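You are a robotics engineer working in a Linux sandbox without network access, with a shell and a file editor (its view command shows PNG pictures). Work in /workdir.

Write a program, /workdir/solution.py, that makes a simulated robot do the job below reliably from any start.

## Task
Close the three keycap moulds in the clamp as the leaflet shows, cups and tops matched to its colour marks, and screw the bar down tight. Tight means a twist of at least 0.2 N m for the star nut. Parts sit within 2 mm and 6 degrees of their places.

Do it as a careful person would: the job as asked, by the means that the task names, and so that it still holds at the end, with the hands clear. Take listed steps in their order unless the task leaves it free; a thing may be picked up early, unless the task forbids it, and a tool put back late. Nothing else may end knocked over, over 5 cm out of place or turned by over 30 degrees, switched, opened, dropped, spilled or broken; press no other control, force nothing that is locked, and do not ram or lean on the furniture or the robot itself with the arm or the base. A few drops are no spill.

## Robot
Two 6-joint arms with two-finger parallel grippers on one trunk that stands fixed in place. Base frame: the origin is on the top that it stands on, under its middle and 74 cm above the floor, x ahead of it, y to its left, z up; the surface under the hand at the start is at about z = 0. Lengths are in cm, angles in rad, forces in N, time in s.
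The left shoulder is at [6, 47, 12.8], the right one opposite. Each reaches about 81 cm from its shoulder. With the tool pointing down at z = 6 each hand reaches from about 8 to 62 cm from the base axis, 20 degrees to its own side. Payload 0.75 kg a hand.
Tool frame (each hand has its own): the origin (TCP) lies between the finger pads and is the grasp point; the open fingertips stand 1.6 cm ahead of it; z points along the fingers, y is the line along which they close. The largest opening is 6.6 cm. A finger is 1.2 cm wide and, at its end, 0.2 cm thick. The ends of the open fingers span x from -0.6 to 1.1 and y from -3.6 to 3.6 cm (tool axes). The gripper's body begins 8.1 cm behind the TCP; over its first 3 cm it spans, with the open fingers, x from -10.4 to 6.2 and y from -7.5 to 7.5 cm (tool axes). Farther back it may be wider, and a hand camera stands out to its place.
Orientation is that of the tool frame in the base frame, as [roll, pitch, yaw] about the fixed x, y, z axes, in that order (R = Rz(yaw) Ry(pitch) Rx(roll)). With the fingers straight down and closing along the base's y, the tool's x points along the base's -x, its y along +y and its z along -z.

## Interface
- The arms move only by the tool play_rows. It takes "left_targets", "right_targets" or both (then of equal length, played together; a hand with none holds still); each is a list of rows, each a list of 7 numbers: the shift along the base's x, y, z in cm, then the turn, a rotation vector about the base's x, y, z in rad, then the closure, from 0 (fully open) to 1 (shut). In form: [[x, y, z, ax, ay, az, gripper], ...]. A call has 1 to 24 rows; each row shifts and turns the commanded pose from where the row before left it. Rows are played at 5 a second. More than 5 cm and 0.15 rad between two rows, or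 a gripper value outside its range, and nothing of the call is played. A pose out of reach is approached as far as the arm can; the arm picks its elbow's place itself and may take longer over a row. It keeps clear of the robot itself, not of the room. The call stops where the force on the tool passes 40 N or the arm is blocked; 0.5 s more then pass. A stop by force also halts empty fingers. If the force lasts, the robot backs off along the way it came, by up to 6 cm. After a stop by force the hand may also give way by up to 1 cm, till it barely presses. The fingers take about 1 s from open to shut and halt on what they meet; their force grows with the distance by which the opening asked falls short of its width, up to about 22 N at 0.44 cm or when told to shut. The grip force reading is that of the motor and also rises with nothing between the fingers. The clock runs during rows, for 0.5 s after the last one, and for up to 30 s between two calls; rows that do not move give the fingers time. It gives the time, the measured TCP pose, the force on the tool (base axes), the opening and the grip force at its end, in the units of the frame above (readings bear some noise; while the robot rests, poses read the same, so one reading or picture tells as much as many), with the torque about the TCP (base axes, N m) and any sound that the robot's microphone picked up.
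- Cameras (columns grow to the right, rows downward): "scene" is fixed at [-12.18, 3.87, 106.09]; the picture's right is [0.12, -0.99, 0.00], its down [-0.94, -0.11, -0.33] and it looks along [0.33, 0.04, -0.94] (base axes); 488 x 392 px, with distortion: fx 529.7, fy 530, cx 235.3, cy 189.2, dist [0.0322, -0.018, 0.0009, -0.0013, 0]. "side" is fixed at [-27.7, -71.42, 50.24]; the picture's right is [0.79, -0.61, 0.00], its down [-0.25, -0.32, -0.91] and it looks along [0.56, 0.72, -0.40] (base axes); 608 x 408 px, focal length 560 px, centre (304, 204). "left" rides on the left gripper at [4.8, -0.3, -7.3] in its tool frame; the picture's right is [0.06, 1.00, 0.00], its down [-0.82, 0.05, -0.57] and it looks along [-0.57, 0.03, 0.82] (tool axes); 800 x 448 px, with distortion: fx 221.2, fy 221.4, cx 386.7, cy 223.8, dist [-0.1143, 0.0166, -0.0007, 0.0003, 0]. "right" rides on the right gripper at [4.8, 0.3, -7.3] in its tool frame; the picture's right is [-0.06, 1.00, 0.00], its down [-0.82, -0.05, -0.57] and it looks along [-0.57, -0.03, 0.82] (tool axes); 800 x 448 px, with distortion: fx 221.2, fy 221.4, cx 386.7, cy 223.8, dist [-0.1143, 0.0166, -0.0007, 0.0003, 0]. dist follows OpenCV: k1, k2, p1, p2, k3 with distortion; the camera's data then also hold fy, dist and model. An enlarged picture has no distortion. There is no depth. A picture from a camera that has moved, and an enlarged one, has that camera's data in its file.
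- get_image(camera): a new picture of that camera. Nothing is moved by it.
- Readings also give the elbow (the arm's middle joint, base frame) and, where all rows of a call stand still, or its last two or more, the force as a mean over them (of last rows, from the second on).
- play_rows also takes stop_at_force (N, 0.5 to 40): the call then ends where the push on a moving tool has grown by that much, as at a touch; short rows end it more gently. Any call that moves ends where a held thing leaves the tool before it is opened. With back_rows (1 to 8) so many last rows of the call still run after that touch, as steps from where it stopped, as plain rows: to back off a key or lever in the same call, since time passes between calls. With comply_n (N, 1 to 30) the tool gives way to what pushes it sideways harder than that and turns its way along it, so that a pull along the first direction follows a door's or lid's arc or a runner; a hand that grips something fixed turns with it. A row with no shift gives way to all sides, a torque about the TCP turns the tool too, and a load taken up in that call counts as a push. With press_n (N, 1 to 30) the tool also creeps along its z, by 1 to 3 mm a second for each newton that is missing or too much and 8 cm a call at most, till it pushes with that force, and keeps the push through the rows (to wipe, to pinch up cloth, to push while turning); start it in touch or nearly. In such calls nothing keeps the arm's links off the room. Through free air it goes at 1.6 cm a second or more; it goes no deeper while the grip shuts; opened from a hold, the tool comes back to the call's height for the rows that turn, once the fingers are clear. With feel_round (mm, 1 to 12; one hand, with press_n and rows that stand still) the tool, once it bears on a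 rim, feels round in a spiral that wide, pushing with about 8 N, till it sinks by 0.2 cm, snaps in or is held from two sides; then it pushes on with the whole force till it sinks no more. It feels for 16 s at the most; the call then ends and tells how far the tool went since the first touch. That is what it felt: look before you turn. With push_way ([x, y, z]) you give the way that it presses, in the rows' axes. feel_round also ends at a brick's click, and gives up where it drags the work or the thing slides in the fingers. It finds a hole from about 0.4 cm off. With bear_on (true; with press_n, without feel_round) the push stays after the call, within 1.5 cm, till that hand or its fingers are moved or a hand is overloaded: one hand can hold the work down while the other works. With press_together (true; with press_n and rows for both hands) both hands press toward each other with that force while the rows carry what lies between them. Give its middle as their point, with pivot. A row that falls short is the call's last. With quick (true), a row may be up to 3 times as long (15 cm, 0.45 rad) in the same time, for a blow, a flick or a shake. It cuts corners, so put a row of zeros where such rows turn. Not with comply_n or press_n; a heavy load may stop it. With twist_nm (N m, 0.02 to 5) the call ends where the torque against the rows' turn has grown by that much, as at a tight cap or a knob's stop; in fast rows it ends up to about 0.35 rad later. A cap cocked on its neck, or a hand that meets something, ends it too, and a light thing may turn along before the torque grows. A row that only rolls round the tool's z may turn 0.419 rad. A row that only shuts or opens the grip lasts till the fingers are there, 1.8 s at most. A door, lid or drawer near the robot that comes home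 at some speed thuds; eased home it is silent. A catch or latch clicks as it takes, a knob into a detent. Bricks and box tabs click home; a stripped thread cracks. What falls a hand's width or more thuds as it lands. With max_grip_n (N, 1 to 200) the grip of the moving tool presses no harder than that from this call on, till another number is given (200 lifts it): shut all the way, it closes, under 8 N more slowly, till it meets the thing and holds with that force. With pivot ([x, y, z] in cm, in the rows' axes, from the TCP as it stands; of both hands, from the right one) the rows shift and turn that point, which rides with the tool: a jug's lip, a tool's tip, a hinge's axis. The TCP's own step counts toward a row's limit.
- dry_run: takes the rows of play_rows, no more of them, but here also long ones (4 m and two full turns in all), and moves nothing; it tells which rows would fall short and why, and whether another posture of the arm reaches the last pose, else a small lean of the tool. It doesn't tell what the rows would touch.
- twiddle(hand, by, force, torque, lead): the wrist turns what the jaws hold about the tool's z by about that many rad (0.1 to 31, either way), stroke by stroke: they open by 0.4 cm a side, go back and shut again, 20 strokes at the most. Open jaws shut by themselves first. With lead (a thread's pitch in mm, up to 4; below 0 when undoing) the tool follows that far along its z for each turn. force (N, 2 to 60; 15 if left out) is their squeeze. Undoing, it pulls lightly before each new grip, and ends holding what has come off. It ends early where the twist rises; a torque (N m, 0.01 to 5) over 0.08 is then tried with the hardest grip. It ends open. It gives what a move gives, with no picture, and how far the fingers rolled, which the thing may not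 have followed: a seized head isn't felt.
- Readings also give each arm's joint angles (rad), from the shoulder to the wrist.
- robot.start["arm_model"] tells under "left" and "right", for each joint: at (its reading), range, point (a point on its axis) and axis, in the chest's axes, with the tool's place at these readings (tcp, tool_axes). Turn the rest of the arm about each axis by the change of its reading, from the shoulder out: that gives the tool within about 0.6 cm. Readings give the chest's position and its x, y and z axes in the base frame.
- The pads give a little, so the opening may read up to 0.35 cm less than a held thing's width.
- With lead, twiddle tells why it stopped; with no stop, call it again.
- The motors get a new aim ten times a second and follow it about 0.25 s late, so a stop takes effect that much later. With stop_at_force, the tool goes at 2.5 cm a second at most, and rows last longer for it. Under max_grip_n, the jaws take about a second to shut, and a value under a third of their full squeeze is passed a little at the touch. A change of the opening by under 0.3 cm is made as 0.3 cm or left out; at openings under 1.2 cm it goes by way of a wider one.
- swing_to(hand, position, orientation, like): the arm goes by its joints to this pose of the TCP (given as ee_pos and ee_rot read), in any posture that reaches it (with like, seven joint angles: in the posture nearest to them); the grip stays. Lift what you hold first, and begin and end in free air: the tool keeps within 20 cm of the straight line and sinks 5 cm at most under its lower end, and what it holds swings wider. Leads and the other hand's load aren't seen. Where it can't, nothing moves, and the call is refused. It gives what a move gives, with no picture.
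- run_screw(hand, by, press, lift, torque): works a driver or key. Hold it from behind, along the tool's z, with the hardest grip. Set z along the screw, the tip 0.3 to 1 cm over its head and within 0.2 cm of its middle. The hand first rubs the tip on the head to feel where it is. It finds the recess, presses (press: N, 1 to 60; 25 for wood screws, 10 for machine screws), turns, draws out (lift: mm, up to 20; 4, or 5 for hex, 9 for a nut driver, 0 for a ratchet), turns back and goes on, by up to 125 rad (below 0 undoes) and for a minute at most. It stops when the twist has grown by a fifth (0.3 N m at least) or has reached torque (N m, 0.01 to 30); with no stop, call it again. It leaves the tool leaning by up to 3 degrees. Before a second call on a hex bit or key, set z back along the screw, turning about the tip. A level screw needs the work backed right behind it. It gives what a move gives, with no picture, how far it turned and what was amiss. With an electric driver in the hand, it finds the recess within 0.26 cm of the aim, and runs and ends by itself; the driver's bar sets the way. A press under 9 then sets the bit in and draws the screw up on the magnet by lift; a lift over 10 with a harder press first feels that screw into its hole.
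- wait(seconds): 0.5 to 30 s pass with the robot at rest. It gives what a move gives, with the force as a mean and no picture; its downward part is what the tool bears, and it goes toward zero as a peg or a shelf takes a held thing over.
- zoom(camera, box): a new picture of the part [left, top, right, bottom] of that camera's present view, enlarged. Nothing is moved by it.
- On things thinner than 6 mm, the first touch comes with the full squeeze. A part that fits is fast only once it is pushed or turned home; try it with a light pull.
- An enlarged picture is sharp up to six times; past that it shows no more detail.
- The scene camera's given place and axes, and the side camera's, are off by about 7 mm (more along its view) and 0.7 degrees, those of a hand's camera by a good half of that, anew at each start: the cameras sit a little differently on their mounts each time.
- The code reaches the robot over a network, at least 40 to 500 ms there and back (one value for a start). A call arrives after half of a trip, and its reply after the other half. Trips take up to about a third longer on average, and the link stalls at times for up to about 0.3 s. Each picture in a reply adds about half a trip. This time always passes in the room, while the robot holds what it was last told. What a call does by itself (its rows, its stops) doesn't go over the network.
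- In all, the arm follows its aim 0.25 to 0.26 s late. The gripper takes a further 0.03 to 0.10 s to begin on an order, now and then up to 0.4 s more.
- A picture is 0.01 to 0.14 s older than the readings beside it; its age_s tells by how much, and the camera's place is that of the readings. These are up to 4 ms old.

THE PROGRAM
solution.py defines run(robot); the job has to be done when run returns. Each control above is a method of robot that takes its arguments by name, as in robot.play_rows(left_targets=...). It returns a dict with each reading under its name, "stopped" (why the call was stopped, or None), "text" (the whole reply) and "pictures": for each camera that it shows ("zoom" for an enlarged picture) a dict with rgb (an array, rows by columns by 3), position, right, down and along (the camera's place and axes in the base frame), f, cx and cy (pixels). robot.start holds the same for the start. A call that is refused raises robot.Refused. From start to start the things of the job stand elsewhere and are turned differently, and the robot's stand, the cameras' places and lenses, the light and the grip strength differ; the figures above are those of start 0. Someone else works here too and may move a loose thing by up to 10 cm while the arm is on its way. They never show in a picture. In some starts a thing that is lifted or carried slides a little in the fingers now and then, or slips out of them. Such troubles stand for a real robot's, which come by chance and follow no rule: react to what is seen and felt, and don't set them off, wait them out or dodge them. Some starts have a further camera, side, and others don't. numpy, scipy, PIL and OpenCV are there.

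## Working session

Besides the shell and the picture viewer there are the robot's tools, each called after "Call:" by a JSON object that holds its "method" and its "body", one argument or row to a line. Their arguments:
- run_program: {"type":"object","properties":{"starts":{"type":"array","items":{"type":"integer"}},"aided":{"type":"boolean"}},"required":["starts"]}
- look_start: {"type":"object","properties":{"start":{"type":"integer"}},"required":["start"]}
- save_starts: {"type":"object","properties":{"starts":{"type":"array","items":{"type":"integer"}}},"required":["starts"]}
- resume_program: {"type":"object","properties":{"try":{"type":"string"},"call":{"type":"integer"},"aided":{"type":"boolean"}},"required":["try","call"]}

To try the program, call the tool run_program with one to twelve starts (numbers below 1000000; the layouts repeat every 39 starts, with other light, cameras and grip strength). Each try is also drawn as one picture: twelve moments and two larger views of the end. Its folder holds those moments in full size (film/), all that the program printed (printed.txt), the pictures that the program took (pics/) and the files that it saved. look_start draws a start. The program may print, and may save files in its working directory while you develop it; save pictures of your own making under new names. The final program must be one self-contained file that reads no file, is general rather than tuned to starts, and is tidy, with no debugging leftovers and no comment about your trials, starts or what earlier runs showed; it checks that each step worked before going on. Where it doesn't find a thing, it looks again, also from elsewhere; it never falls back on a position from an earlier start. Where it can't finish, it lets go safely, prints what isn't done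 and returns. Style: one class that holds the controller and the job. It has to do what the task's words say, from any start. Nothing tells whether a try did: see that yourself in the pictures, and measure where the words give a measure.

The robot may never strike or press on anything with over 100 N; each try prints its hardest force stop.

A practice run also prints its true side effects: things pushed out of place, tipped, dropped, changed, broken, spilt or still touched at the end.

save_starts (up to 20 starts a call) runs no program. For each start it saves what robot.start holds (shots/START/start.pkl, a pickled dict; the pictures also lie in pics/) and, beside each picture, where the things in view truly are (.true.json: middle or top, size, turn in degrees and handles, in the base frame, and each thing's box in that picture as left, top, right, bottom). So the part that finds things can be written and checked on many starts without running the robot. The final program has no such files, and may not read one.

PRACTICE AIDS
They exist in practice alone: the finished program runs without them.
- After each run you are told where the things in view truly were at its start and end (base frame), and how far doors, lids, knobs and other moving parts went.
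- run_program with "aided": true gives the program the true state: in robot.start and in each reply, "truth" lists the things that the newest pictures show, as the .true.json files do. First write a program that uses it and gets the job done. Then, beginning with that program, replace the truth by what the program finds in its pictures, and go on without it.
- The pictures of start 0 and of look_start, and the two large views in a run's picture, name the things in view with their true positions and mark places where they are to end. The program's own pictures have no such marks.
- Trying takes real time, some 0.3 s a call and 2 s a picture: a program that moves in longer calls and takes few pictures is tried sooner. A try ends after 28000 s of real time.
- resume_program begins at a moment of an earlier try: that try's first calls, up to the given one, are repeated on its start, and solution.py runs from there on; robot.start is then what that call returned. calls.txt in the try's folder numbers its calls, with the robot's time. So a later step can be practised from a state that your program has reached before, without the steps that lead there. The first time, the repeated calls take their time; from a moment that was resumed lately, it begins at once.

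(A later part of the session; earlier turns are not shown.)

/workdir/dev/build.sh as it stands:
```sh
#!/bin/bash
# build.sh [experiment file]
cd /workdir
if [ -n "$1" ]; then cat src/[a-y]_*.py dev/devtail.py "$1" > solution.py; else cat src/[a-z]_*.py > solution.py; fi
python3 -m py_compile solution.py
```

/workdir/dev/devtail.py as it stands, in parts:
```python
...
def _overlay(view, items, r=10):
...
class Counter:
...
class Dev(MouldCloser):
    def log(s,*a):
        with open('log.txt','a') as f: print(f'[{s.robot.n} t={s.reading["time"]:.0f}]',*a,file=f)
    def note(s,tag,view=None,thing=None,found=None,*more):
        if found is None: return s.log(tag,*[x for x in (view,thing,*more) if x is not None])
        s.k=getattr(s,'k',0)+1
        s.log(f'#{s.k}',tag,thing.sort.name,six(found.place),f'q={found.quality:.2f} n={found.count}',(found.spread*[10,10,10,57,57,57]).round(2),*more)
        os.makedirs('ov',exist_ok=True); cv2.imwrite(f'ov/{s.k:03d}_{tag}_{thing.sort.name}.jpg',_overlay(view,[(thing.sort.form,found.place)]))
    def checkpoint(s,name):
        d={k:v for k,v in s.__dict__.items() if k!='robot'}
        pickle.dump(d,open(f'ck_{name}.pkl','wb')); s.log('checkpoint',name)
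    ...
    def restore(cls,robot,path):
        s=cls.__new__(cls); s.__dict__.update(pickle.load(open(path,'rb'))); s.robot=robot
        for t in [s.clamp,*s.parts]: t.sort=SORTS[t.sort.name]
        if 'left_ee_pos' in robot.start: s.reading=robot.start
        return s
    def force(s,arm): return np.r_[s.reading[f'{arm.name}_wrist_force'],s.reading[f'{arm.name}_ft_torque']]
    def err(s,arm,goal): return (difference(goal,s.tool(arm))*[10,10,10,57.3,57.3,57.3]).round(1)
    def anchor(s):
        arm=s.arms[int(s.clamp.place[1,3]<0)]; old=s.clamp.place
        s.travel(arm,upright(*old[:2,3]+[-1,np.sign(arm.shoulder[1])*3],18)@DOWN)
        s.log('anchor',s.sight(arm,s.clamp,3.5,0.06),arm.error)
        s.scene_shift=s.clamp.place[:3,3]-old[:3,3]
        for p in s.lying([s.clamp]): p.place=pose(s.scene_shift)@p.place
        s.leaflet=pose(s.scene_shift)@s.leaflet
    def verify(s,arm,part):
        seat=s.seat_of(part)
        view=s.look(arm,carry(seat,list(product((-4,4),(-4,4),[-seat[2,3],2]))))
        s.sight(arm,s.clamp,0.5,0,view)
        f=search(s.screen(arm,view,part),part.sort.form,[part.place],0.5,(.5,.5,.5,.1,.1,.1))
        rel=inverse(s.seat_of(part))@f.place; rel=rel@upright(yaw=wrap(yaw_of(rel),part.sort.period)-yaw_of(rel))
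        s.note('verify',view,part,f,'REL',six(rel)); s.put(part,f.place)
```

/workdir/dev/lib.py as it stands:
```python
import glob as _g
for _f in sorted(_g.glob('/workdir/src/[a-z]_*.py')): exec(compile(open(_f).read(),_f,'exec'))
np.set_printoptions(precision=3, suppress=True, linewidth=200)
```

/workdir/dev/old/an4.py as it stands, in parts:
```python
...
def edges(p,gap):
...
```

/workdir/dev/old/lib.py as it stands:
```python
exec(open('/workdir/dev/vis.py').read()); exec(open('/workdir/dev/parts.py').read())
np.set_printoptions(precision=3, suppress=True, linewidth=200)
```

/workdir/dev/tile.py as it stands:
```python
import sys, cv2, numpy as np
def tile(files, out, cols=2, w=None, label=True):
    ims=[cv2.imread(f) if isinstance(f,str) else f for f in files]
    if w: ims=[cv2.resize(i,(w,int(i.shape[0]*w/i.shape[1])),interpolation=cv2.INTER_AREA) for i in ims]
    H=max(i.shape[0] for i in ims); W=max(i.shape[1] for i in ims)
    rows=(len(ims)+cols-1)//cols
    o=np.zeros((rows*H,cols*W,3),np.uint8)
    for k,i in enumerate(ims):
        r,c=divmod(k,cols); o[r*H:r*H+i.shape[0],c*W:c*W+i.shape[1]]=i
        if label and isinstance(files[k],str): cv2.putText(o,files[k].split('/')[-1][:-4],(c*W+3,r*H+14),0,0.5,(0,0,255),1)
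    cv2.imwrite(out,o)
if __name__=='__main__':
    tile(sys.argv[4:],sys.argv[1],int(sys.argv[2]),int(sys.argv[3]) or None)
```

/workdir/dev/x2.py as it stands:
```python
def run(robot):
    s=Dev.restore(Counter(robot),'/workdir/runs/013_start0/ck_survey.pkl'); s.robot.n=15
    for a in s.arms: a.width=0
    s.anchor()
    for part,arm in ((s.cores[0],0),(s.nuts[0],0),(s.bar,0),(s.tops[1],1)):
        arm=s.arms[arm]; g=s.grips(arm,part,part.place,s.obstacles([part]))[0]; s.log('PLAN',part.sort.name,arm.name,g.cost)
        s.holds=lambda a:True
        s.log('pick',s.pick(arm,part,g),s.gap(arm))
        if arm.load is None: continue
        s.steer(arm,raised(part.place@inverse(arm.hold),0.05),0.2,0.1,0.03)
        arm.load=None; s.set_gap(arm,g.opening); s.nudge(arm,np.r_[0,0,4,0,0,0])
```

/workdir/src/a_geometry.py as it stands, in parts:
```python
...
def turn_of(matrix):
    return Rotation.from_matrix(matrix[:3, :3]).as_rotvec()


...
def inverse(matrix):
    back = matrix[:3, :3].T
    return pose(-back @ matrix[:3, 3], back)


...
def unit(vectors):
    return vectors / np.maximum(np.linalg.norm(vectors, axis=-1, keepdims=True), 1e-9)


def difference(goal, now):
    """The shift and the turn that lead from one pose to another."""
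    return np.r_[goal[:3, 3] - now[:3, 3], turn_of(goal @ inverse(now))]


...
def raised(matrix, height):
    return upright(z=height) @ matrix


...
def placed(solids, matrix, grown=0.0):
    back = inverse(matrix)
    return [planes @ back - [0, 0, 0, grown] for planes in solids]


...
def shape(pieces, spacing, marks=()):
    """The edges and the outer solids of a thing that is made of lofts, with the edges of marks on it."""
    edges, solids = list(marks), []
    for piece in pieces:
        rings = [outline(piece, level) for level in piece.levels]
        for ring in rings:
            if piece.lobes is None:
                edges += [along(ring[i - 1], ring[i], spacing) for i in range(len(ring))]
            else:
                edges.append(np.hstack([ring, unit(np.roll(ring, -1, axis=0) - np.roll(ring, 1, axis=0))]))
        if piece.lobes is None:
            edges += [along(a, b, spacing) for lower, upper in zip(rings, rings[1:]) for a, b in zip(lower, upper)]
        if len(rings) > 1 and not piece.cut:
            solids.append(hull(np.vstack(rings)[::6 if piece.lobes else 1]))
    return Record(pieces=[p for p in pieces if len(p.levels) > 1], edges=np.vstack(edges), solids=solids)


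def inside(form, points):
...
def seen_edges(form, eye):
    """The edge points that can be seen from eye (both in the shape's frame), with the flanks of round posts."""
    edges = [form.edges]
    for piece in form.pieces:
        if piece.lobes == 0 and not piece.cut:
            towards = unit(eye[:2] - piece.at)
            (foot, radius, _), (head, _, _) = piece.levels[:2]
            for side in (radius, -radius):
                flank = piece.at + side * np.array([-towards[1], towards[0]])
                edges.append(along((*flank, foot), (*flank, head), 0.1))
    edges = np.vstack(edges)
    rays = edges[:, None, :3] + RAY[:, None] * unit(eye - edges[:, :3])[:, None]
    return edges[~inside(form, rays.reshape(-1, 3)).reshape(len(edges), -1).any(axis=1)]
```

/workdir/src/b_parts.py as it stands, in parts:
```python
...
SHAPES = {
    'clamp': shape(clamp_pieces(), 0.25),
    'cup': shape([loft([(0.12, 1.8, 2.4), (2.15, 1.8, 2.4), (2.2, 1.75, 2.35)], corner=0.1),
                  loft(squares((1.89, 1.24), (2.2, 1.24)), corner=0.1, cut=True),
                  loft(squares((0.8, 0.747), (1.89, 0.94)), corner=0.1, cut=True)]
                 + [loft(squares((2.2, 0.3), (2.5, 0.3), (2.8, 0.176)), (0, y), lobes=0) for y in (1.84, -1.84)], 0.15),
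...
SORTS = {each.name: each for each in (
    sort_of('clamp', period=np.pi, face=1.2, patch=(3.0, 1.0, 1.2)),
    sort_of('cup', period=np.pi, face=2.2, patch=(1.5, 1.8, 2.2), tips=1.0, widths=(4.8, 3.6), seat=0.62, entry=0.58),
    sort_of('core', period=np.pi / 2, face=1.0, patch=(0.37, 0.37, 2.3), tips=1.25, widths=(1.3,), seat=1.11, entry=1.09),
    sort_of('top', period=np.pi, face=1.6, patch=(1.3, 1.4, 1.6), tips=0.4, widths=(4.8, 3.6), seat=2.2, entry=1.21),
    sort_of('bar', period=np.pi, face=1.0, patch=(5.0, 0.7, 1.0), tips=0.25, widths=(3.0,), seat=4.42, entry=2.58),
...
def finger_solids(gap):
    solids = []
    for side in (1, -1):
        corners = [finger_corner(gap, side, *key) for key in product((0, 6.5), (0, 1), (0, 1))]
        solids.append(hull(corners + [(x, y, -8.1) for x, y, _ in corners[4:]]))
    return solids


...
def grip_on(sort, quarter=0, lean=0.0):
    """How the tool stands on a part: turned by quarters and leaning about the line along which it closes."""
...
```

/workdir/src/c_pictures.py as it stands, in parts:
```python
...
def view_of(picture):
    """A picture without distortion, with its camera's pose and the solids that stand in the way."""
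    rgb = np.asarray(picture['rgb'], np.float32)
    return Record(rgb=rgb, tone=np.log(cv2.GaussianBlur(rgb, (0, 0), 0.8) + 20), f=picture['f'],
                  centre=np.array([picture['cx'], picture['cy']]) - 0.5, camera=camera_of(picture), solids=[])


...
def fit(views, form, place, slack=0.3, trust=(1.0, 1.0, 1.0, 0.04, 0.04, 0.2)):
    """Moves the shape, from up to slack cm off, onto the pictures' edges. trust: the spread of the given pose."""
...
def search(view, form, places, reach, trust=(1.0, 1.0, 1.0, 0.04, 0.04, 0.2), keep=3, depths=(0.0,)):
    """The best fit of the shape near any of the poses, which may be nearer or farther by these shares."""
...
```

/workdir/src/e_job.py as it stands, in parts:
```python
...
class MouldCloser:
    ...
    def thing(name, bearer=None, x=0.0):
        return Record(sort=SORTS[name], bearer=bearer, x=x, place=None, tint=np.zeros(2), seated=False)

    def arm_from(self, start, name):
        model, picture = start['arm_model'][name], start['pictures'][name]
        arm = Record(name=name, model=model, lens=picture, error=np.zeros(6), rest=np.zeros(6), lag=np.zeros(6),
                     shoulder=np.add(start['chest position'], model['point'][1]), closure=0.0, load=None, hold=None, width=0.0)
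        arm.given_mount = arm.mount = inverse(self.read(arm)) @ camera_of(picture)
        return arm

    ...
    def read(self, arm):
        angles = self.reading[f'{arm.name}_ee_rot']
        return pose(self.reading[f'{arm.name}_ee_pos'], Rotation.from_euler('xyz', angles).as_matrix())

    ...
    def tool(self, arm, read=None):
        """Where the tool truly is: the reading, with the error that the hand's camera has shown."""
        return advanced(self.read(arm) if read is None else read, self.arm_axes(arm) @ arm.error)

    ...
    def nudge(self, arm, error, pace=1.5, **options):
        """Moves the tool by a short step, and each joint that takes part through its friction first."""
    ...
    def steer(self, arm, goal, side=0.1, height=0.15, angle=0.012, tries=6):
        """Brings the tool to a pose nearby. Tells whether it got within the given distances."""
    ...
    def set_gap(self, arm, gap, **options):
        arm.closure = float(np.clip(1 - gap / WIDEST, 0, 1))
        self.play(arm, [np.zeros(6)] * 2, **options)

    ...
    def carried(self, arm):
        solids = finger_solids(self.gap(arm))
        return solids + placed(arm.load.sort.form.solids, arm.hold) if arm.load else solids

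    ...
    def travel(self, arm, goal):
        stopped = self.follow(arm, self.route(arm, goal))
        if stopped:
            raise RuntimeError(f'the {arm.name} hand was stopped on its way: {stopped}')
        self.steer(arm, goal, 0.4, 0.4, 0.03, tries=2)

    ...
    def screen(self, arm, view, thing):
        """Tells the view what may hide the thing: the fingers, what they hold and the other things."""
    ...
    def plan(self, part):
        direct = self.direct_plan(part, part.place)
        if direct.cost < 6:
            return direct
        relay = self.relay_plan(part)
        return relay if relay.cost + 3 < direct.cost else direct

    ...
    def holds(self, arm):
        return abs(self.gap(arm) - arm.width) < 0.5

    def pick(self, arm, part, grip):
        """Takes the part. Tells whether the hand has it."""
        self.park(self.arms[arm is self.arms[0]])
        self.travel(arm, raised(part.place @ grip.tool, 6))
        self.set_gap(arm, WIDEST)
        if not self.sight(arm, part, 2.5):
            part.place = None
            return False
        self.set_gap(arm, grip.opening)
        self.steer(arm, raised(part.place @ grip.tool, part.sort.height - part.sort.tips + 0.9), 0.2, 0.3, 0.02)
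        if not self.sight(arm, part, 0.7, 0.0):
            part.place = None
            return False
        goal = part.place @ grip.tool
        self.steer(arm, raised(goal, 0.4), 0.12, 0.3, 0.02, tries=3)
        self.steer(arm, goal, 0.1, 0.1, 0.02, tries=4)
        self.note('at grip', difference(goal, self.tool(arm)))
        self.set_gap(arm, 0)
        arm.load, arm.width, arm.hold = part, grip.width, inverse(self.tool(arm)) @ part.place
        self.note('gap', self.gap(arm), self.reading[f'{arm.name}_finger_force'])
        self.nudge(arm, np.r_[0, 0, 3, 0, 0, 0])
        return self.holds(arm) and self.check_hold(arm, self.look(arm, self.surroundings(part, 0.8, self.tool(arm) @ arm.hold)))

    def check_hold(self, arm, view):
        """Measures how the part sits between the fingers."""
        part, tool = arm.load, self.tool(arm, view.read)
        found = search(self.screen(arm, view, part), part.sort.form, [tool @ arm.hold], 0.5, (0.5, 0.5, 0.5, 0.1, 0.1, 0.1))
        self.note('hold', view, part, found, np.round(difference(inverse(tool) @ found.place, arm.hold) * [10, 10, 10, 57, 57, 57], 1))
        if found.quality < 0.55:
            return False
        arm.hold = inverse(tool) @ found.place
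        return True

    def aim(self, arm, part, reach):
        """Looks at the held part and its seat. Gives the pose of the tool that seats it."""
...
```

Call:
{"method": "resume_program", "body": {
  "try": "013_start0",
  "call": 15
}}

```text
start 0: the program crashed; ended at 25 s after 3 calls; force stops 0; side effects: none; picture: runs/017_start0/film.png
truly, at the start (base frame, cm): mould clamp middle [22.4, 1.2, 3.5], turned -83.0 degrees; mould cup middle [14.8, 19.9, 1.4], turned 65.0 degrees; mould cup middle [25.2, 21.3, 1.4], turned 45.0 degrees; mould cup middle [30.7, 34.8, 1.4], turned 29.0 degrees; stem core middle [8.3, -0.5, 1.2], turned 116.0 degrees; stem core middle [6.0, 11.1, 1.2], turned 48.0 degrees; stem core middle [13.4, -16.3, 1.2], turned 111.0 degrees; mould top middle [13.9, -25.1, 0.8], turned -84.0 degrees; mould top middle [39.1, -17.4, 0.8], turned -39.0 degrees; mould top middle [23.4, -16.9, 0.8], turned -98.0 degrees; pressure bar middle [32.6, 6.7, 0.5], turned -92.0 degrees; star nut middle [12.1, 8.0, 0.7], turned 99.0 degrees; star nut middle [43.6, -30.4, 0.7], turned -6.0 degrees; mould leaflet middle [47.8, 19.9, 13.3], turned -94.0 degrees; green t-shirt middle [69.6, -30.0, 0.2], its own corners (two of the hem, then the upper outer ends) [[87.9, -16.5, 0.2], [87.8, -43.4, 0.5], [60.9, -50.9, 0.3], [60.9, -9.1, 0.3]], the middle of its top edge [53.6, -30.0, 0.2], 100% lying open; volume knob middle [34.2, 45.1, 0.8], turned -90.0 degrees
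truly, at the end (base frame, cm): mould clamp middle [22.4, 1.2, 3.5], turned -83.0 degrees; mould cup middle [14.8, 19.9, 1.4], turned 65.0 degrees; mould cup middle [25.2, 21.3, 1.4], turned 45.0 degrees; mould cup middle [30.7, 34.8, 1.4], turned 29.0 degrees; stem core middle [8.3, -0.5, 1.2], turned 116.0 degrees; stem core middle [6.0, 11.1, 1.2], turned 48.0 degrees; stem core middle [13.4, -16.3, 1.2], turned 111.0 degrees; mould top middle [13.9, -25.1, 0.8], turned -84.0 degrees; mould top middle [39.1, -17.4, 0.8], turned -39.0 degrees; mould top middle [23.4, -16.9, 0.8], turned -98.0 degrees; pressure bar middle [32.6, 6.7, 0.5], turned -92.0 degrees; star nut middle [12.1, 8.0, 0.7], turned 99.0 degrees; star nut middle [43.6, -30.4, 0.7], turned -6.0 degrees; mould leaflet middle [47.8, 19.9, 13.3], turned -94.0 degrees; pad switch middle [19.8, 45.1, 0.8], turned -94.0 degrees; pad keycap middle [29.4, 45.1, 0.6], turned -88.0 degrees
Traceback (most recent call last):
  File "solution.py", line 1116, in run
    arm=s.arms[arm]; g=s.grips(arm,part,part.place,s.obstacles([part]))[0]; s.log('PLAN',part.sort.name,arm.name,g.cost)
                       ~~~~~~~~~~~~~~~~~~~~~~~~~~~~~~~~~~~~~~~~~~~~~~~~^^^
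IndexError: list index out of range
```

```bash
cd /workdir/runs/017_start0; cat log.txt; python3 ../../dev/tile.py /workdir/dev/t.png 4 490 ov/*hold* $(ls ov/*sight* | sed -n '3p;5p;7p;9p')
```

```text
[18 t=24] #1 sight clamp [22.11 -0.07  0.2  -2.17  0.91 94.81] q=0.85 n=1177 [0.08 0.11 0.31 0.24 0.17 0.05]
[18 t=24] anchor True [ 0.     0.    -0.07  -0.001  0.037  0.   ][ WARN:0@0.009] global loadsave.cpp:275 findDecoder imread_('ov/*hold*'): can't open/read file: check file path/integrity
Traceback (most recent call last):
  File "/workdir/runs/017_start0/../../dev/tile.py", line 13, in <module>
    tile(sys.argv[4:],sys.argv[1],int(sys.argv[2]),int(sys.argv[3]) or None)
    ~~~~^^^^^^^^^^^^^^^^^^^^^^^^^^^^^^^^^^^^^^^^^^^^^^^^^^^^^^^^^^^^^^^^^^^^
  File "/workdir/runs/017_start0/../../dev/tile.py", line 4, in tile
    if w: ims=[cv2.resize(i,(w,int(i.shape[0]*w/i.shape[1])),interpolation=cv2.INTER_AREA) for i in ims]
                                   ^^^^^^^
AttributeError: 'NoneType' object has no attribute 'shape'
```

View /workdir/dev/t.png

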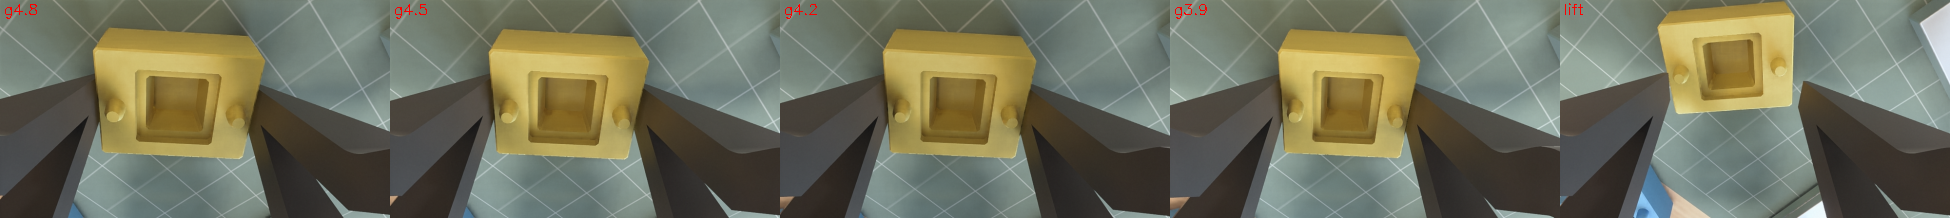

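```bash
cd /workdir; sed -i 's/s.cores\[0\],0/s.cores[1],0/' dev/x2.py; dev/build.sh dev/x2.py
```

```text
(no output)
```

Call:
{"method": "resume_program", "body": {
  "try": "013_start0",
  "call": 15
}}

```text
start 0: the program ran to its end; ended at 156 s after 87 calls; force stops 0; side effects: none; picture: runs/018_start0/film.png
truly, at the start (base frame, cm): mould clamp middle [22.4, 1.2, 3.5], turned -83.0 degrees; mould cup middle [14.8, 19.9, 1.4], turned 65.0 degrees; mould cup middle [25.2, 21.3, 1.4], turned 45.0 degrees; mould cup middle [30.7, 34.8, 1.4], turned 29.0 degrees; stem core middle [8.3, -0.5, 1.2], turned 116.0 degrees; stem core middle [6.0, 11.1, 1.2], turned 48.0 degrees; stem core middle [13.4, -16.3, 1.2], turned 111.0 degrees; mould top middle [13.9, -25.1, 0.8], turned -84.0 degrees; mould top middle [39.1, -17.4, 0.8], turned -39.0 degrees; mould top middle [23.4, -16.9, 0.8], turned -98.0 degrees; pressure bar middle [32.6, 6.7, 0.5], turned -92.0 degrees; star nut middle [12.1, 8.0, 0.7], turned 99.0 degrees; star nut middle [43.6, -30.4, 0.7], turned -6.0 degrees; mould leaflet middle [47.8, 19.9, 13.3], turned -94.0 degrees; green t-shirt middle [69.6, -30.0, 0.2], its own corners (two of the hem, then the upper outer ends) [[87.9, -16.5, 0.2], [87.8, -43.4, 0.5], [60.9, -50.9, 0.3], [60.9, -9.1, 0.3]], the middle of its top edge [53.6, -30.0, 0.2], 100% lying open; volume knob middle [34.2, 45.1, 0.8], turned -90.0 degrees
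truly, at the end (base frame, cm): mould clamp middle [22.4, 1.2, 3.5], turned -83.0 degrees; mould cup middle [14.8, 19.9, 1.4], turned 65.0 degrees; mould cup middle [25.2, 21.3, 1.4], turned 45.0 degrees; mould cup middle [30.7, 34.8, 1.4], turned 29.0 degrees; stem core middle [8.3, -0.5, 1.2], turned 116.0 degrees; stem core middle [6.0, 11.1, 1.2], turned 49.0 degrees; stem core middle [13.4, -16.3, 1.2], turned 111.0 degrees; mould top middle [13.9, -25.1, 0.8], turned -84.0 degrees; mould top middle [39.1, -17.4, 0.8], turned -39.0 degrees; mould top middle [23.4, -17.1, 0.8], turned -98.0 degrees; pressure bar middle [32.5, 6.8, 0.5], turned -92.0 degrees; star nut middle [12.2, 8.0, 0.7], turned 99.0 degrees; star nut middle [43.6, -30.4, 0.7], turned -6.0 degrees; pad switch middle [24.6, 54.7, 0.8], turned -84.0 degrees; pad switch middle [19.8, 54.7, 0.8], turned -91.0 degrees; pad switch middle [24.6, 59.5, 0.8], turned -89.0 degrees
```

```bash
cd /workdir/runs/018_start0; cat log.txt; rm -f /workdir/dev/t.png; python3 ../../dev/tile.py /workdir/dev/t.png 4 490 ov/*hold* $(ls ov/*sight* | sed -n '3p;5p;7p;9p')
```

```text
[18 t=24] #1 sight clamp [22.1  -0.07  0.19 -2.24  0.87 94.81] q=0.85 n=1177 [0.08 0.11 0.31 0.24 0.17 0.05]
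[18 t=24] anchor True [ 0.     0.    -0.062 -0.002  0.037  0.   ]
[18 t=24] PLAN core left 4.02722313075051
[23 t=34] #2 sight core [ 5.35 10.39 -0.09 -0.01 -0.26 46.73] q=0.81 n=246 [0.21 0.21 0.76 0.48 0.48 0.51]
[27 t=40] #3 sight core [ 5.33 10.38 -0.01  0.17  0.01 46.69] q=0.82 n=253 [0.11 0.12 0.33 0.34 0.33 0.29]
[32 t=47] at grip [ 0.025 -0.018  0.043 -0.007 -0.007 -0.006]
[33 t=49] gap 1.2 22.2
[35 t=51] #4 hold core [ 5.21 10.31  3.03 -0.06 -0.   46.66] q=0.90 n=154 [0.16 0.18 0.39 0.52 0.52 0.48] [-0.3  0.2 -0.1  0.3  0.1  0.1]
[35 t=51] pick True 1.2
[40 t=59] PLAN nut left 0.21928705086205194
[45 t=66] #5 sight nut [11.54  7.28 -0.24 -0.19  0.21 36.88] q=0.82 n=201 [0.23 0.24 0.71 0.85 0.84 0.84]
[48 t=70] #6 sight nut [11.57  7.33  0.1  -0.07 -0.03 36.82] q=0.79 n=196 [0.14 0.14 0.28 0.51 0.51 0.47]
[53 t=77] at grip [ 0.031 -0.036  0.044 -0.008  0.003 -0.007]
[54 t=79] gap 2.7 21.7
[56 t=81] #7 hold nut [11.38  7.34  2.93  0.61  0.29 36.76] q=0.82 n=193 [0.12 0.13 0.21 0.45 0.4  0.4 ] [ 0.   0.1 -0.3  0.  -0.1 -0. ]
[56 t=81] pick True 2.7
[61 t=89] PLAN bar left 0.6004874251815009
[65 t=98] #8 sight bar [32.24  5.88 -0.06 -0.18  0.24 86.39] q=0.98 n=199 [0.32 2.33 1.12 0.9  1.87 0.12]
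[68 t=102] #9 sight bar [32.26  5.99  0.07 -0.1   0.14 86.4 ] q=0.98 n=185 [0.29 2.27 0.7  0.67 1.8  0.11]
[72 t=108] at grip [-0.053 -0.074 -0.06  -0.008  0.005  0.005]
[73 t=110] gap 2.95 21.9
[75 t=111] #10 hold bar [32.13  6.    2.59  1.09  0.08 86.21] q=0.97 n=170 [0.43 2.18 0.63 0.6  3.11 0.11] [-1.  -0.1 -0.5  0.2 -0.1  0.1]
[75 t=111] pick True 2.95
[80 t=119] PLAN top right 0.0382153929680567
[86 t=132] #11 sight top [ 23.07 -16.71   0.05   1.94  -0.46  82.  ] q=0.90 n=272 [0.17 0.16 0.36 0.46 0.74 0.29]
[90 t=137] #12 sight top [ 23.24 -16.92   0.02  -0.03  -0.22  81.79] q=0.88 n=282 [0.1  0.09 0.17 0.26 0.47 0.19]
[94 t=143] at grip [-0.018 -0.025 -0.039  0.003  0.007 -0.004]
[95 t=145] gap 4.58 21.8
[97 t=147] #13 hold top [ 23.01 -17.07   2.73  -0.69   1.1   81.75] q=0.59 n=253 [0.1  0.12 0.18 0.27 0.5  0.28] [-1.1  0.1  1.6  0.4  0.4 -0. ]
[97 t=147] pick True 4.58
```

View /workdir/dev/t.png

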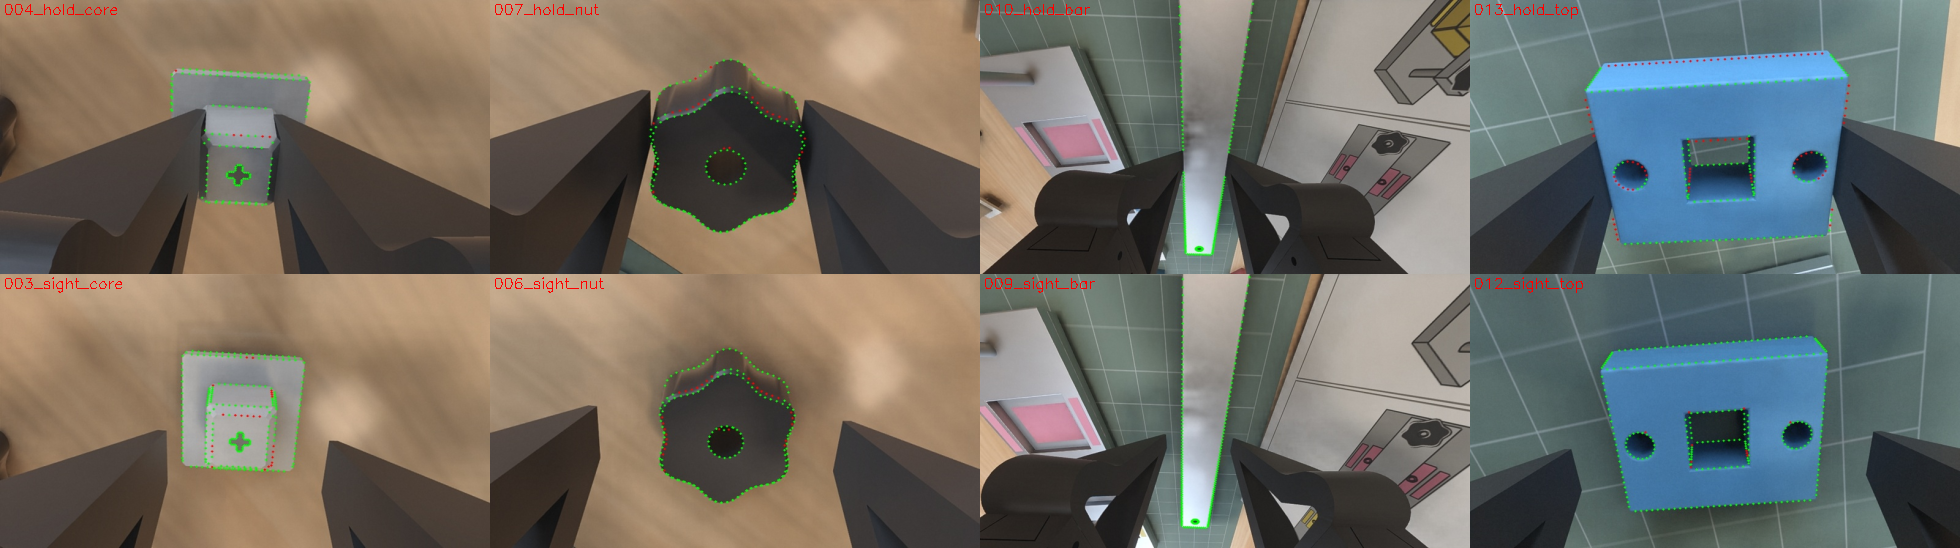

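```bash
cd /workdir; python3 - <<'E'
s=open('src/a_geometry.py').read()
s=s.replace('''    return Record(pieces=[p for p in pieces if len(p.levels) > 1], edges=np.vstack(edges), solids=solids)
''','''    return Record(pieces=[p for p in pieces if len(p.levels) > 1], edges=np.vstack(edges), solids=solids, scale=np.ones(3))


def squeezed(form, scale):
    """The shape of a soft thing that is pressed to these shares of its size."""
    return Record(pieces=form.pieces, edges=np.hstack([form.edges[:, :3] * scale, unit(form.edges[:, 3:] * scale)]),
                  solids=[planes / [*scale, 1] for planes in form.solids], scale=np.array(scale))
''')
s=s.replace("inside(form, rays.reshape(-1, 3))","inside(form, rays.reshape(-1, 3) / form.scale)")
s=s.replace("piece.at + side * np.array([-towards[1], towards[0]])","(piece.at + side * np.array([-towards[1], towards[0]])) * form.scale[:2]")
open('src/a_geometry.py','w').write(s)
E
cd dev; ls ../runs/015_start0/pics ../runs/018_start0/pics | tr '\n' ' '; python3 - <<'E'
from lib import *
import json,pickle,glob
ck=pickle.load(open('../runs/013_start0/ck_survey.pkl','rb'))
def load(f,arm):
    d=json.load(open(f[:-4]+'.json')); d['rgb']=cv2.imread(f)[...,::-1]
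    if 'position' not in d: print(d.keys())
    v=view_of(d); v.camera=arm.mount; return v
for f,arm,name,gap in [(sorted(glob.glob('../runs/015_start0/pics/*.png'))[0],0,'cup',3.32),(sorted(glob.glob('../runs/015_start0/pics/*.png'))[1],0,'cup',3.56),(sorted(glob.glob('../runs/018_start0/pics/*.png'))[-1],1,'top',4.58)]:
    v=load(f,ck['arms'][arm]); v.solids=placed(finger_solids(gap),np.eye(4),0.08); P=inverse(grip_on(SORTS[name]).tool)
    sc=np.array([1,(gap+.2)/4.8,1.]); P=search(v,squeezed(SHAPES[name],sc),[P],0.5,(.5,.5,.5,.1,.1,.1)).place
    for it in range(2):
      for ax in (1,0,2):
        R=[]
        for d in np.arange(-.04,.041,.01):
            s2=sc+np.eye(3)[ax]*d; r=fit([v],squeezed(SHAPES[name],s2),P,0.15,(.5,.5,.5,.1,.1,.1)); R.append((r.quality,s2,r.place))
        q,sc,P=max(R,key=lambda r:r[0])
    print(name,gap,sc,sc[1]*4.8,q,P[:3,3],np.degrees(turn_of(P@grip_on(SORTS[name]).tool)))
E
```

```text
../runs/015_start0/pics: 044_zoom.json 044_zoom.png 048_zoom.json 048_zoom.png 052_zoom.json 052_zoom.png  ../runs/018_start0/pics: 019_zoom.json 019_zoom.png 023_zoom.json 023_zoom.png 029_zoom.json 029_zoom.png 034_zoom.json 034_zoom.png 044_zoom.json 044_zoom.png 057_zoom.json 057_zoom.png 061_zoom.json 061_zoom.png 070_zoom.json 070_zoom.png 082_zoom.json 082_zoom.png 086_zoom.json 086_zoom.png 094_zoom.json 094_zoom.png 108_zoom.json 108_zoom.png 112_zoom.json 112_zoom.png 121_zoom.json 121_zoom.png cup 3.32 [1.    0.703 0.98 ] 3.376 0.8085207294881958 [0.381 0.011 2.454] [-0.077 -0.055  0.142]
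cup 3.56 [1.    0.763 0.98 ] 3.664 0.8041850111705311 [0.386 0.024 2.442] [-0.038 -0.052  0.127]
top 4.58 [1.    0.966 1.   ] 4.636 0.7400554110390887 [0.338 0.    1.94 ] [-0.285  1.706  0.176]
```

```bash
cd /workdir; python3 - <<'E'
s=open('src/e_job.py').read()
s=s.replace('''        return abs(self.gap(arm) - arm.width) < 0.5
''','''        return 0.6 * arm.grip.width < self.gap(arm) < arm.grip.width + 0.25

    def held_form(self, arm):
        """The shape of what the hand holds; cups and tops give in the grip."""
        sort = arm.load.sort
        share = min((self.gap(arm) + 0.08) / arm.grip.width, 1) if sort.name in ('cup', 'top') else 1
        return squeezed(sort.form, (share, 1, 1) if arm.grip.quarter else (1, share, 1))
''')
s=s.replace("arm.load, arm.width, arm.hold = part, grip.width,","arm.load, arm.grip, arm.hold = part, grip,")
s=s.replace("hold=None, width=0.0)","hold=None, grip=None)")
s=s.replace("placed(arm.load.sort.form.solids, ","placed(self.held_form(arm).solids, ")
s=s.replace("search(self.screen(arm, view, part), part.sort.form, [tool @ arm.hold]","search(self.screen(arm, view, part), self.held_form(arm), [tool @ arm.hold]")
open('src/e_job.py','w').write(s)
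s=open('dev/devtail.py').read()
s=s.replace("_overlay(view,[(thing.sort.form,found.place)])","_overlay(view,[(next((s.held_form(a) for a in s.arms if a.load is thing),thing.sort.form),found.place)])")
open('dev/devtail.py','w').write(s)
E
cat > dev/x2.py <<'E'
def run(robot):
    s=Dev.restore(Counter(robot),'/workdir/runs/013_start0/ck_survey.pkl'); s.robot.n=15
    s.anchor()
    for part in s.cups:
        pl=s.plan(part); arm=pl.arm; s.log('PLAN',part.sort.name,arm.name,pl.cost,pl.spot)
        if not s.pick(arm,part,pl.grip): s.log('pick failed'); return
        s.travel(arm,raised(pl.tool,part.sort.entry+2.5))
        goal=s.aim(arm,part,2)
        s.log('steer',s.steer(arm,raised(goal,part.sort.entry+0.6),0.15,0.2),s.err(arm,goal))
        goal=s.aim(arm,part,0.5)
        s.log('steer',s.steer(arm,raised(goal,part.sort.entry+0.25),0.06,0.12,tries=10),s.err(arm,goal),s.force(arm))
        s.checkpoint(f'cup{part.x}')
        e=difference(goal,s.tool(arm))
        s.log('down',s.nudge(arm,np.r_[0,0,e[2],0,0,0],pace=0.3),s.err(arm,goal),s.force(arm))
        for k in range(2): s.log('down',s.nudge(arm,np.r_[0,0,-0.25,0,0,0]),s.err(arm,goal),s.force(arm))
        part.place=s.tool(arm)@arm.hold; arm.load=None; part.seated=True
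        s.set_gap(arm,6.0); s.log('opened',s.err(arm,goal),s.force(arm))
        s.nudge(arm,np.r_[0,0,4,0,0,0]); s.verify(arm,part)
    s.checkpoint('cups')
E
dev/build.sh dev/x2.py
```

```text
(no output)
```

Call:
{"method": "resume_program", "body": {
  "try": "013_start0",
  "call": 15
}}

```text
start 0: the program ran to its end; ended at 183 s after 108 calls; force stops 0; side effects: none; picture: runs/019_start0/film.png
truly, at the start (base frame, cm): mould clamp middle [22.4, 1.2, 3.5], turned -83.0 degrees; mould cup middle [14.8, 19.9, 1.4], turned 65.0 degrees; mould cup middle [25.2, 21.3, 1.4], turned 45.0 degrees; mould cup middle [30.7, 34.8, 1.4], turned 29.0 degrees; stem core middle [8.3, -0.5, 1.2], turned 116.0 degrees; stem core middle [6.0, 11.1, 1.2], turned 48.0 degrees; stem core middle [13.4, -16.3, 1.2], turned 111.0 degrees; mould top middle [13.9, -25.1, 0.8], turned -84.0 degrees; mould top middle [39.1, -17.4, 0.8], turned -39.0 degrees; mould top middle [23.4, -16.9, 0.8], turned -98.0 degrees; pressure bar middle [32.6, 6.7, 0.5], turned -92.0 degrees; star nut middle [12.1, 8.0, 0.7], turned 99.0 degrees; star nut middle [43.6, -30.4, 0.7], turned -6.0 degrees; mould leaflet middle [47.8, 19.9, 13.3], turned -94.0 degrees; green t-shirt middle [69.6, -30.0, 0.2], its own corners (two of the hem, then the upper outer ends) [[87.9, -16.5, 0.2], [87.8, -43.4, 0.5], [60.9, -50.9, 0.3], [60.9, -9.1, 0.3]], the middle of its top edge [53.6, -30.0, 0.2], 100% lying open; volume knob middle [34.2, 45.1, 0.8], turned -90.0 degrees
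truly, at the end (base frame, cm): mould clamp middle [22.4, 1.2, 3.5], turned -83.0 degrees; mould cup middle [22.4, 1.1, 2.2], turned 97.0 degrees; mould cup middle [23.2, -4.8, 2.2], turned 97.0 degrees; mould cup middle [21.8, 6.9, 2.5], turned 96.0 degrees; stem core middle [8.3, -0.5, 1.2], turned 116.0 degrees; stem core middle [6.0, 11.1, 1.2], turned 48.0 degrees; stem core middle [13.4, -16.3, 1.2], turned 111.0 degrees; mould top middle [13.9, -25.1, 0.8], turned -84.0 degrees; mould top middle [39.1, -17.4, 0.8], turned -39.0 degrees; mould top middle [23.4, -16.9, 0.8], turned -98.0 degrees; pressure bar middle [32.6, 6.7, 0.5], turned -92.0 degrees; star nut middle [12.1, 8.0, 0.7], turned 99.0 degrees; star nut middle [43.6, -30.4, 0.7], turned -6.0 degrees; mould leaflet middle [47.8, 19.9, 13.3], turned -94.0 degrees; pad switch middle [19.8, 45.1, 0.8], turned -94.0 degrees; pad keycap middle [29.4, 45.1, 0.6], turned -88.0 degrees
```

```bash
cd /workdir/runs/019_start0; grep -v 'sight cup' log.txt | cut -c1-170; rm -f /workdir/dev/t.png; python3 ../../dev/tile.py /workdir/dev/t.png 3 640 $(ls ov/*clamp* | sed -n '2p;3p;5p') ov/*verify*
```

```text
[18 t=24] #1 sight clamp [22.11 -0.07  0.19 -2.18  0.9  94.81] q=0.85 n=1181 [0.08 0.11 0.31 0.24 0.17 0.05]
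[18 t=24] anchor True [ 0.     0.    -0.064 -0.001  0.037  0.   ]
[18 t=24] PLAN cup left 1.1318806723528156 None
[30 t=45] at grip [-0.037  0.062 -0.087  0.004  0.    -0.002]
[31 t=47] gap 3.39 20.6
[33 t=49] #4 hold cup [25.05 21.09  2.68  1.23 -0.07 43.12] q=0.79 n=559 [0.08 0.1  0.14 0.24 0.23 0.17] [ 0.4  0.2  0.1  0.2  0.1 -0. ]
[36 t=56] #5 hold cup [22.58 -5.61  3.64  0.84  0.46 95.45] q=0.85 n=559 [0.12 0.11 0.17 0.22 0.35 0.22] [-0.  -0.   0.1  0.1  0.  -0.1]
[36 t=56] #6 sight clamp [22.21  0.51  0.11  0.04 -0.27 94.88] q=0.92 n=254 [0.15 0.1  0.43 0.29 0.4  0.19]
[39 t=62] steer True [  1.    0.8 -12.7   0.2   0.4   0.5]
[40 t=62] #7 hold cup [22.61 -5.57  1.83 -0.48 -0.14 94.49] q=0.87 n=559 [0.12 0.11 0.16 0.21 0.34 0.21] [ 0.   0.1 -0.  -0.1 -0.  -0. ]
[40 t=62] #8 sight clamp [22.21  0.48 -0.03 -0.18 -0.12 94.93] q=0.90 n=209 [0.15 0.11 0.42 0.36 0.76 0.19]
[50 t=75] steer False [-2.4 -0.4 -6.8  0.1  0.2 -0.8] [  2.8  -10.5   -1.4    0.08   0.03   0.  ]
[50 t=75] checkpoint cup-6.0
[51 t=77] down None [-2.8 -0.2 -5.6  0.3  0.1 -0.8] [-0.7  -1.6   2.    0.07 -0.04  0.01]
[52 t=78] down None [-3.1 -0.3 -2.4  0.1  0.1 -0.8] [-0.5  -1.2   2.8   0.08  0.03  0.09]
[53 t=80] down None [-3.  -0.1 -0.6  0.1  0.1 -0.8] [ 0.   -0.7   4.3   0.17  0.04  0.05]
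[54 t=81] opened [-3.7 -0.4  1.6  0.2  0.3 -0.8] [ 0.4  -2.2   2.1   0.04  0.07  0.05]
[56 t=83] #9 sight clamp [22.16  0.48 -0.02 -0.05  0.22 94.86] q=0.85 n=238 [0.12 0.12 0.5  0.42 0.59 0.12]
[56 t=83] #10 verify cup [22.72 -5.45  0.63  0.18  0.03 94.8 ] q=0.82 n=532 [0.16 0.22 0.28 0.41 0.47 0.2 ] REL [ 0.02 -0.03  0.01  0.13 -0.1  -0.05]
[56 t=83] PLAN cup left 0.09458879688169594 None
[70 t=104] at grip [-0.079 -0.047 -0.113 -0.    -0.006 -0.014]
[71 t=106] gap 3.35 20.5
[73 t=108] #13 hold cup [14.51 19.26  2.81  0.02 -0.36 64.33] q=0.80 n=564 [0.09 0.09 0.13 0.2  0.26 0.17] [ 0.1  1.1 -0.5 -0.2  0.1 -0.8]
[76 t=113] #14 hold cup [21.98  0.32  3.34 -0.29 -0.58 94.93] q=0.83 n=565 [0.12 0.12 0.17 0.23 0.35 0.22] [ 0.1 -0.1 -0.3  0.1 -0.1 -0. ]
[76 t=113] #15 sight clamp [22.02  0.5   0.16 -0.12 -0.04 94.88] q=0.90 n=208 [0.11 0.14 0.27 0.58 1.13 0.15]
[80 t=120] steer True [  0.2  -0.1 -11.2  -0.1  -0.1  -0.1]
[81 t=120] #16 hold cup [21.94  0.52  1.72  0.18 -0.21 94.96] q=0.84 n=565 [0.11 0.11 0.17 0.22 0.33 0.21] [ 0.   0.1  0.1 -0.2  0.1  0.1]
[81 t=120] #17 sight clamp [22.    0.5   0.02  0.15  0.15 94.92] q=0.87 n=179 [0.1  0.11 0.24 0.49 1.04 0.17]
[84 t=124] steer True [ 0.   0.2 -7.9 -0.5  0.3 -0. ] [ 0.   -1.6   2.2   0.08 -0.01  0.05]
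[84 t=124] checkpoint cup0.0
[85 t=126] down None [-0.4  0.5 -4.9 -0.4  0.3 -0. ] [-0.3   0.8   8.    0.15  0.03  0.07]
[86 t=127] down None [-0.2  0.3 -0.  -0.4  0.3 -0. ] [-0.8   0.1   4.4   0.08 -0.01  0.1 ]
[87 t=129] down None [-0.3  0.4 -0.  -0.3  0.3 -0. ] [-1.6   1.7   6.9   0.18 -0.06  0.06]
[88 t=130] opened [-0.2  0.1  3.9 -0.5  0.1 -0. ] [-1.1   1.1   2.6   0.06 -0.02  0.  ]
[90 t=132] #18 sight clamp [22.04  0.52 -0.04 -0.02 -0.09 94.93] q=0.93 n=209 [0.07 0.1  0.2  0.31 0.67 0.11]
[90 t=132] #19 verify cup [22.02  0.51  0.68  0.12 -0.29 95.02] q=0.82 n=541 [0.15 0.22 0.28 0.4  0.47 0.21] REL [-0.    0.01  0.06 -0.12 -0.26  0.09]
[90 t=132] PLAN cup left 0.23867716259316366 None
[103 t=153] at grip [-0.018 -0.006  0.08   0.002 -0.006 -0.004]
[104 t=155] gap 3.35 20.0
[106 t=156] #22 hold cup [30.56 34.66  3.13  0.38 -0.2  28.14] q=0.76 n=571 [0.09 0.1  0.13 0.28 0.21 0.18] [ 0.6  1.1 -0.5 -0.   0.1 -0.3]
[109 t=163] #23 hold cup [21.53  6.47  3.58  0.73 -0.57 95.11] q=0.83 n=571 [0.12 0.11 0.16 0.22 0.34 0.22] [-0.   0.  -0.2 -0.1 -0.2 -0. ]
[109 t=163] #24 sight clamp [21.86  0.48  0.12 -0.41  0.01 94.93] q=0.88 n=208 [0.17 0.13 0.26 0.14 0.13 0.13]
[110 t=166] steer True [  0.1   0.1 -12.9   0.2   0.2  -0.1]
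[111 t=166] #25 hold cup [21.28  6.48  1.86 -0.23 -0.09 95.07] q=0.84 n=571 [0.12 0.12 0.16 0.22 0.34 0.22] [ 0.1  0.1 -0.  -0.1  0.1 -0.1]
[111 t=166] #26 sight clamp [21.85  0.51  0.04 -0.12 -0.05 94.98] q=0.86 n=192 [0.21 0.12 0.19 0.1  0.1  0.15]
[117 t=174] steer True [-0.1 -0.5 -9.4 -0.4  0.3  0.2] [ 0.9   0.4  -4.2  -0.01  0.07 -0.04]
[117 t=174] checkpoint cup6.0
[118 t=176] down None [-0.5  3.2 -6.6  0.6  0.9  0.3] [ 0.5  -0.3  12.2   0.08  0.25 -0.08]
[119 t=178] down None [-0.6  3.6 -6.5  0.8  0.9  0.3] [ 0.9   1.2  15.    0.12  0.3  -0.13]
[120 t=179] down None [-0.7  3.6 -6.4  0.9  0.9  0.3] [-0.7   2.9  17.    0.12  0.31 -0.13]
[121 t=181] opened [-5.7  1.3  1.8  0.7  1.1 -0.2] [ 2.    0.1   4.4   0.02  0.13 -0.04]
[123 t=183] #27 sight clamp [21.85  0.51 -0.01  0.01 -0.08 94.96] q=0.85 n=234 [0.13 0.12 0.19 0.12 0.12 0.11]
[123 t=183] #28 verify cup [21.39  5.96  0.99 -9.46  8.87 93.77] q=0.81 n=525 [0.18 0.21 0.23 0.45 0.51 0.23] REL [-0.53 -0.02  0.37  0.12 11.56 -0.83]
[123 t=183] checkpoint cups
```

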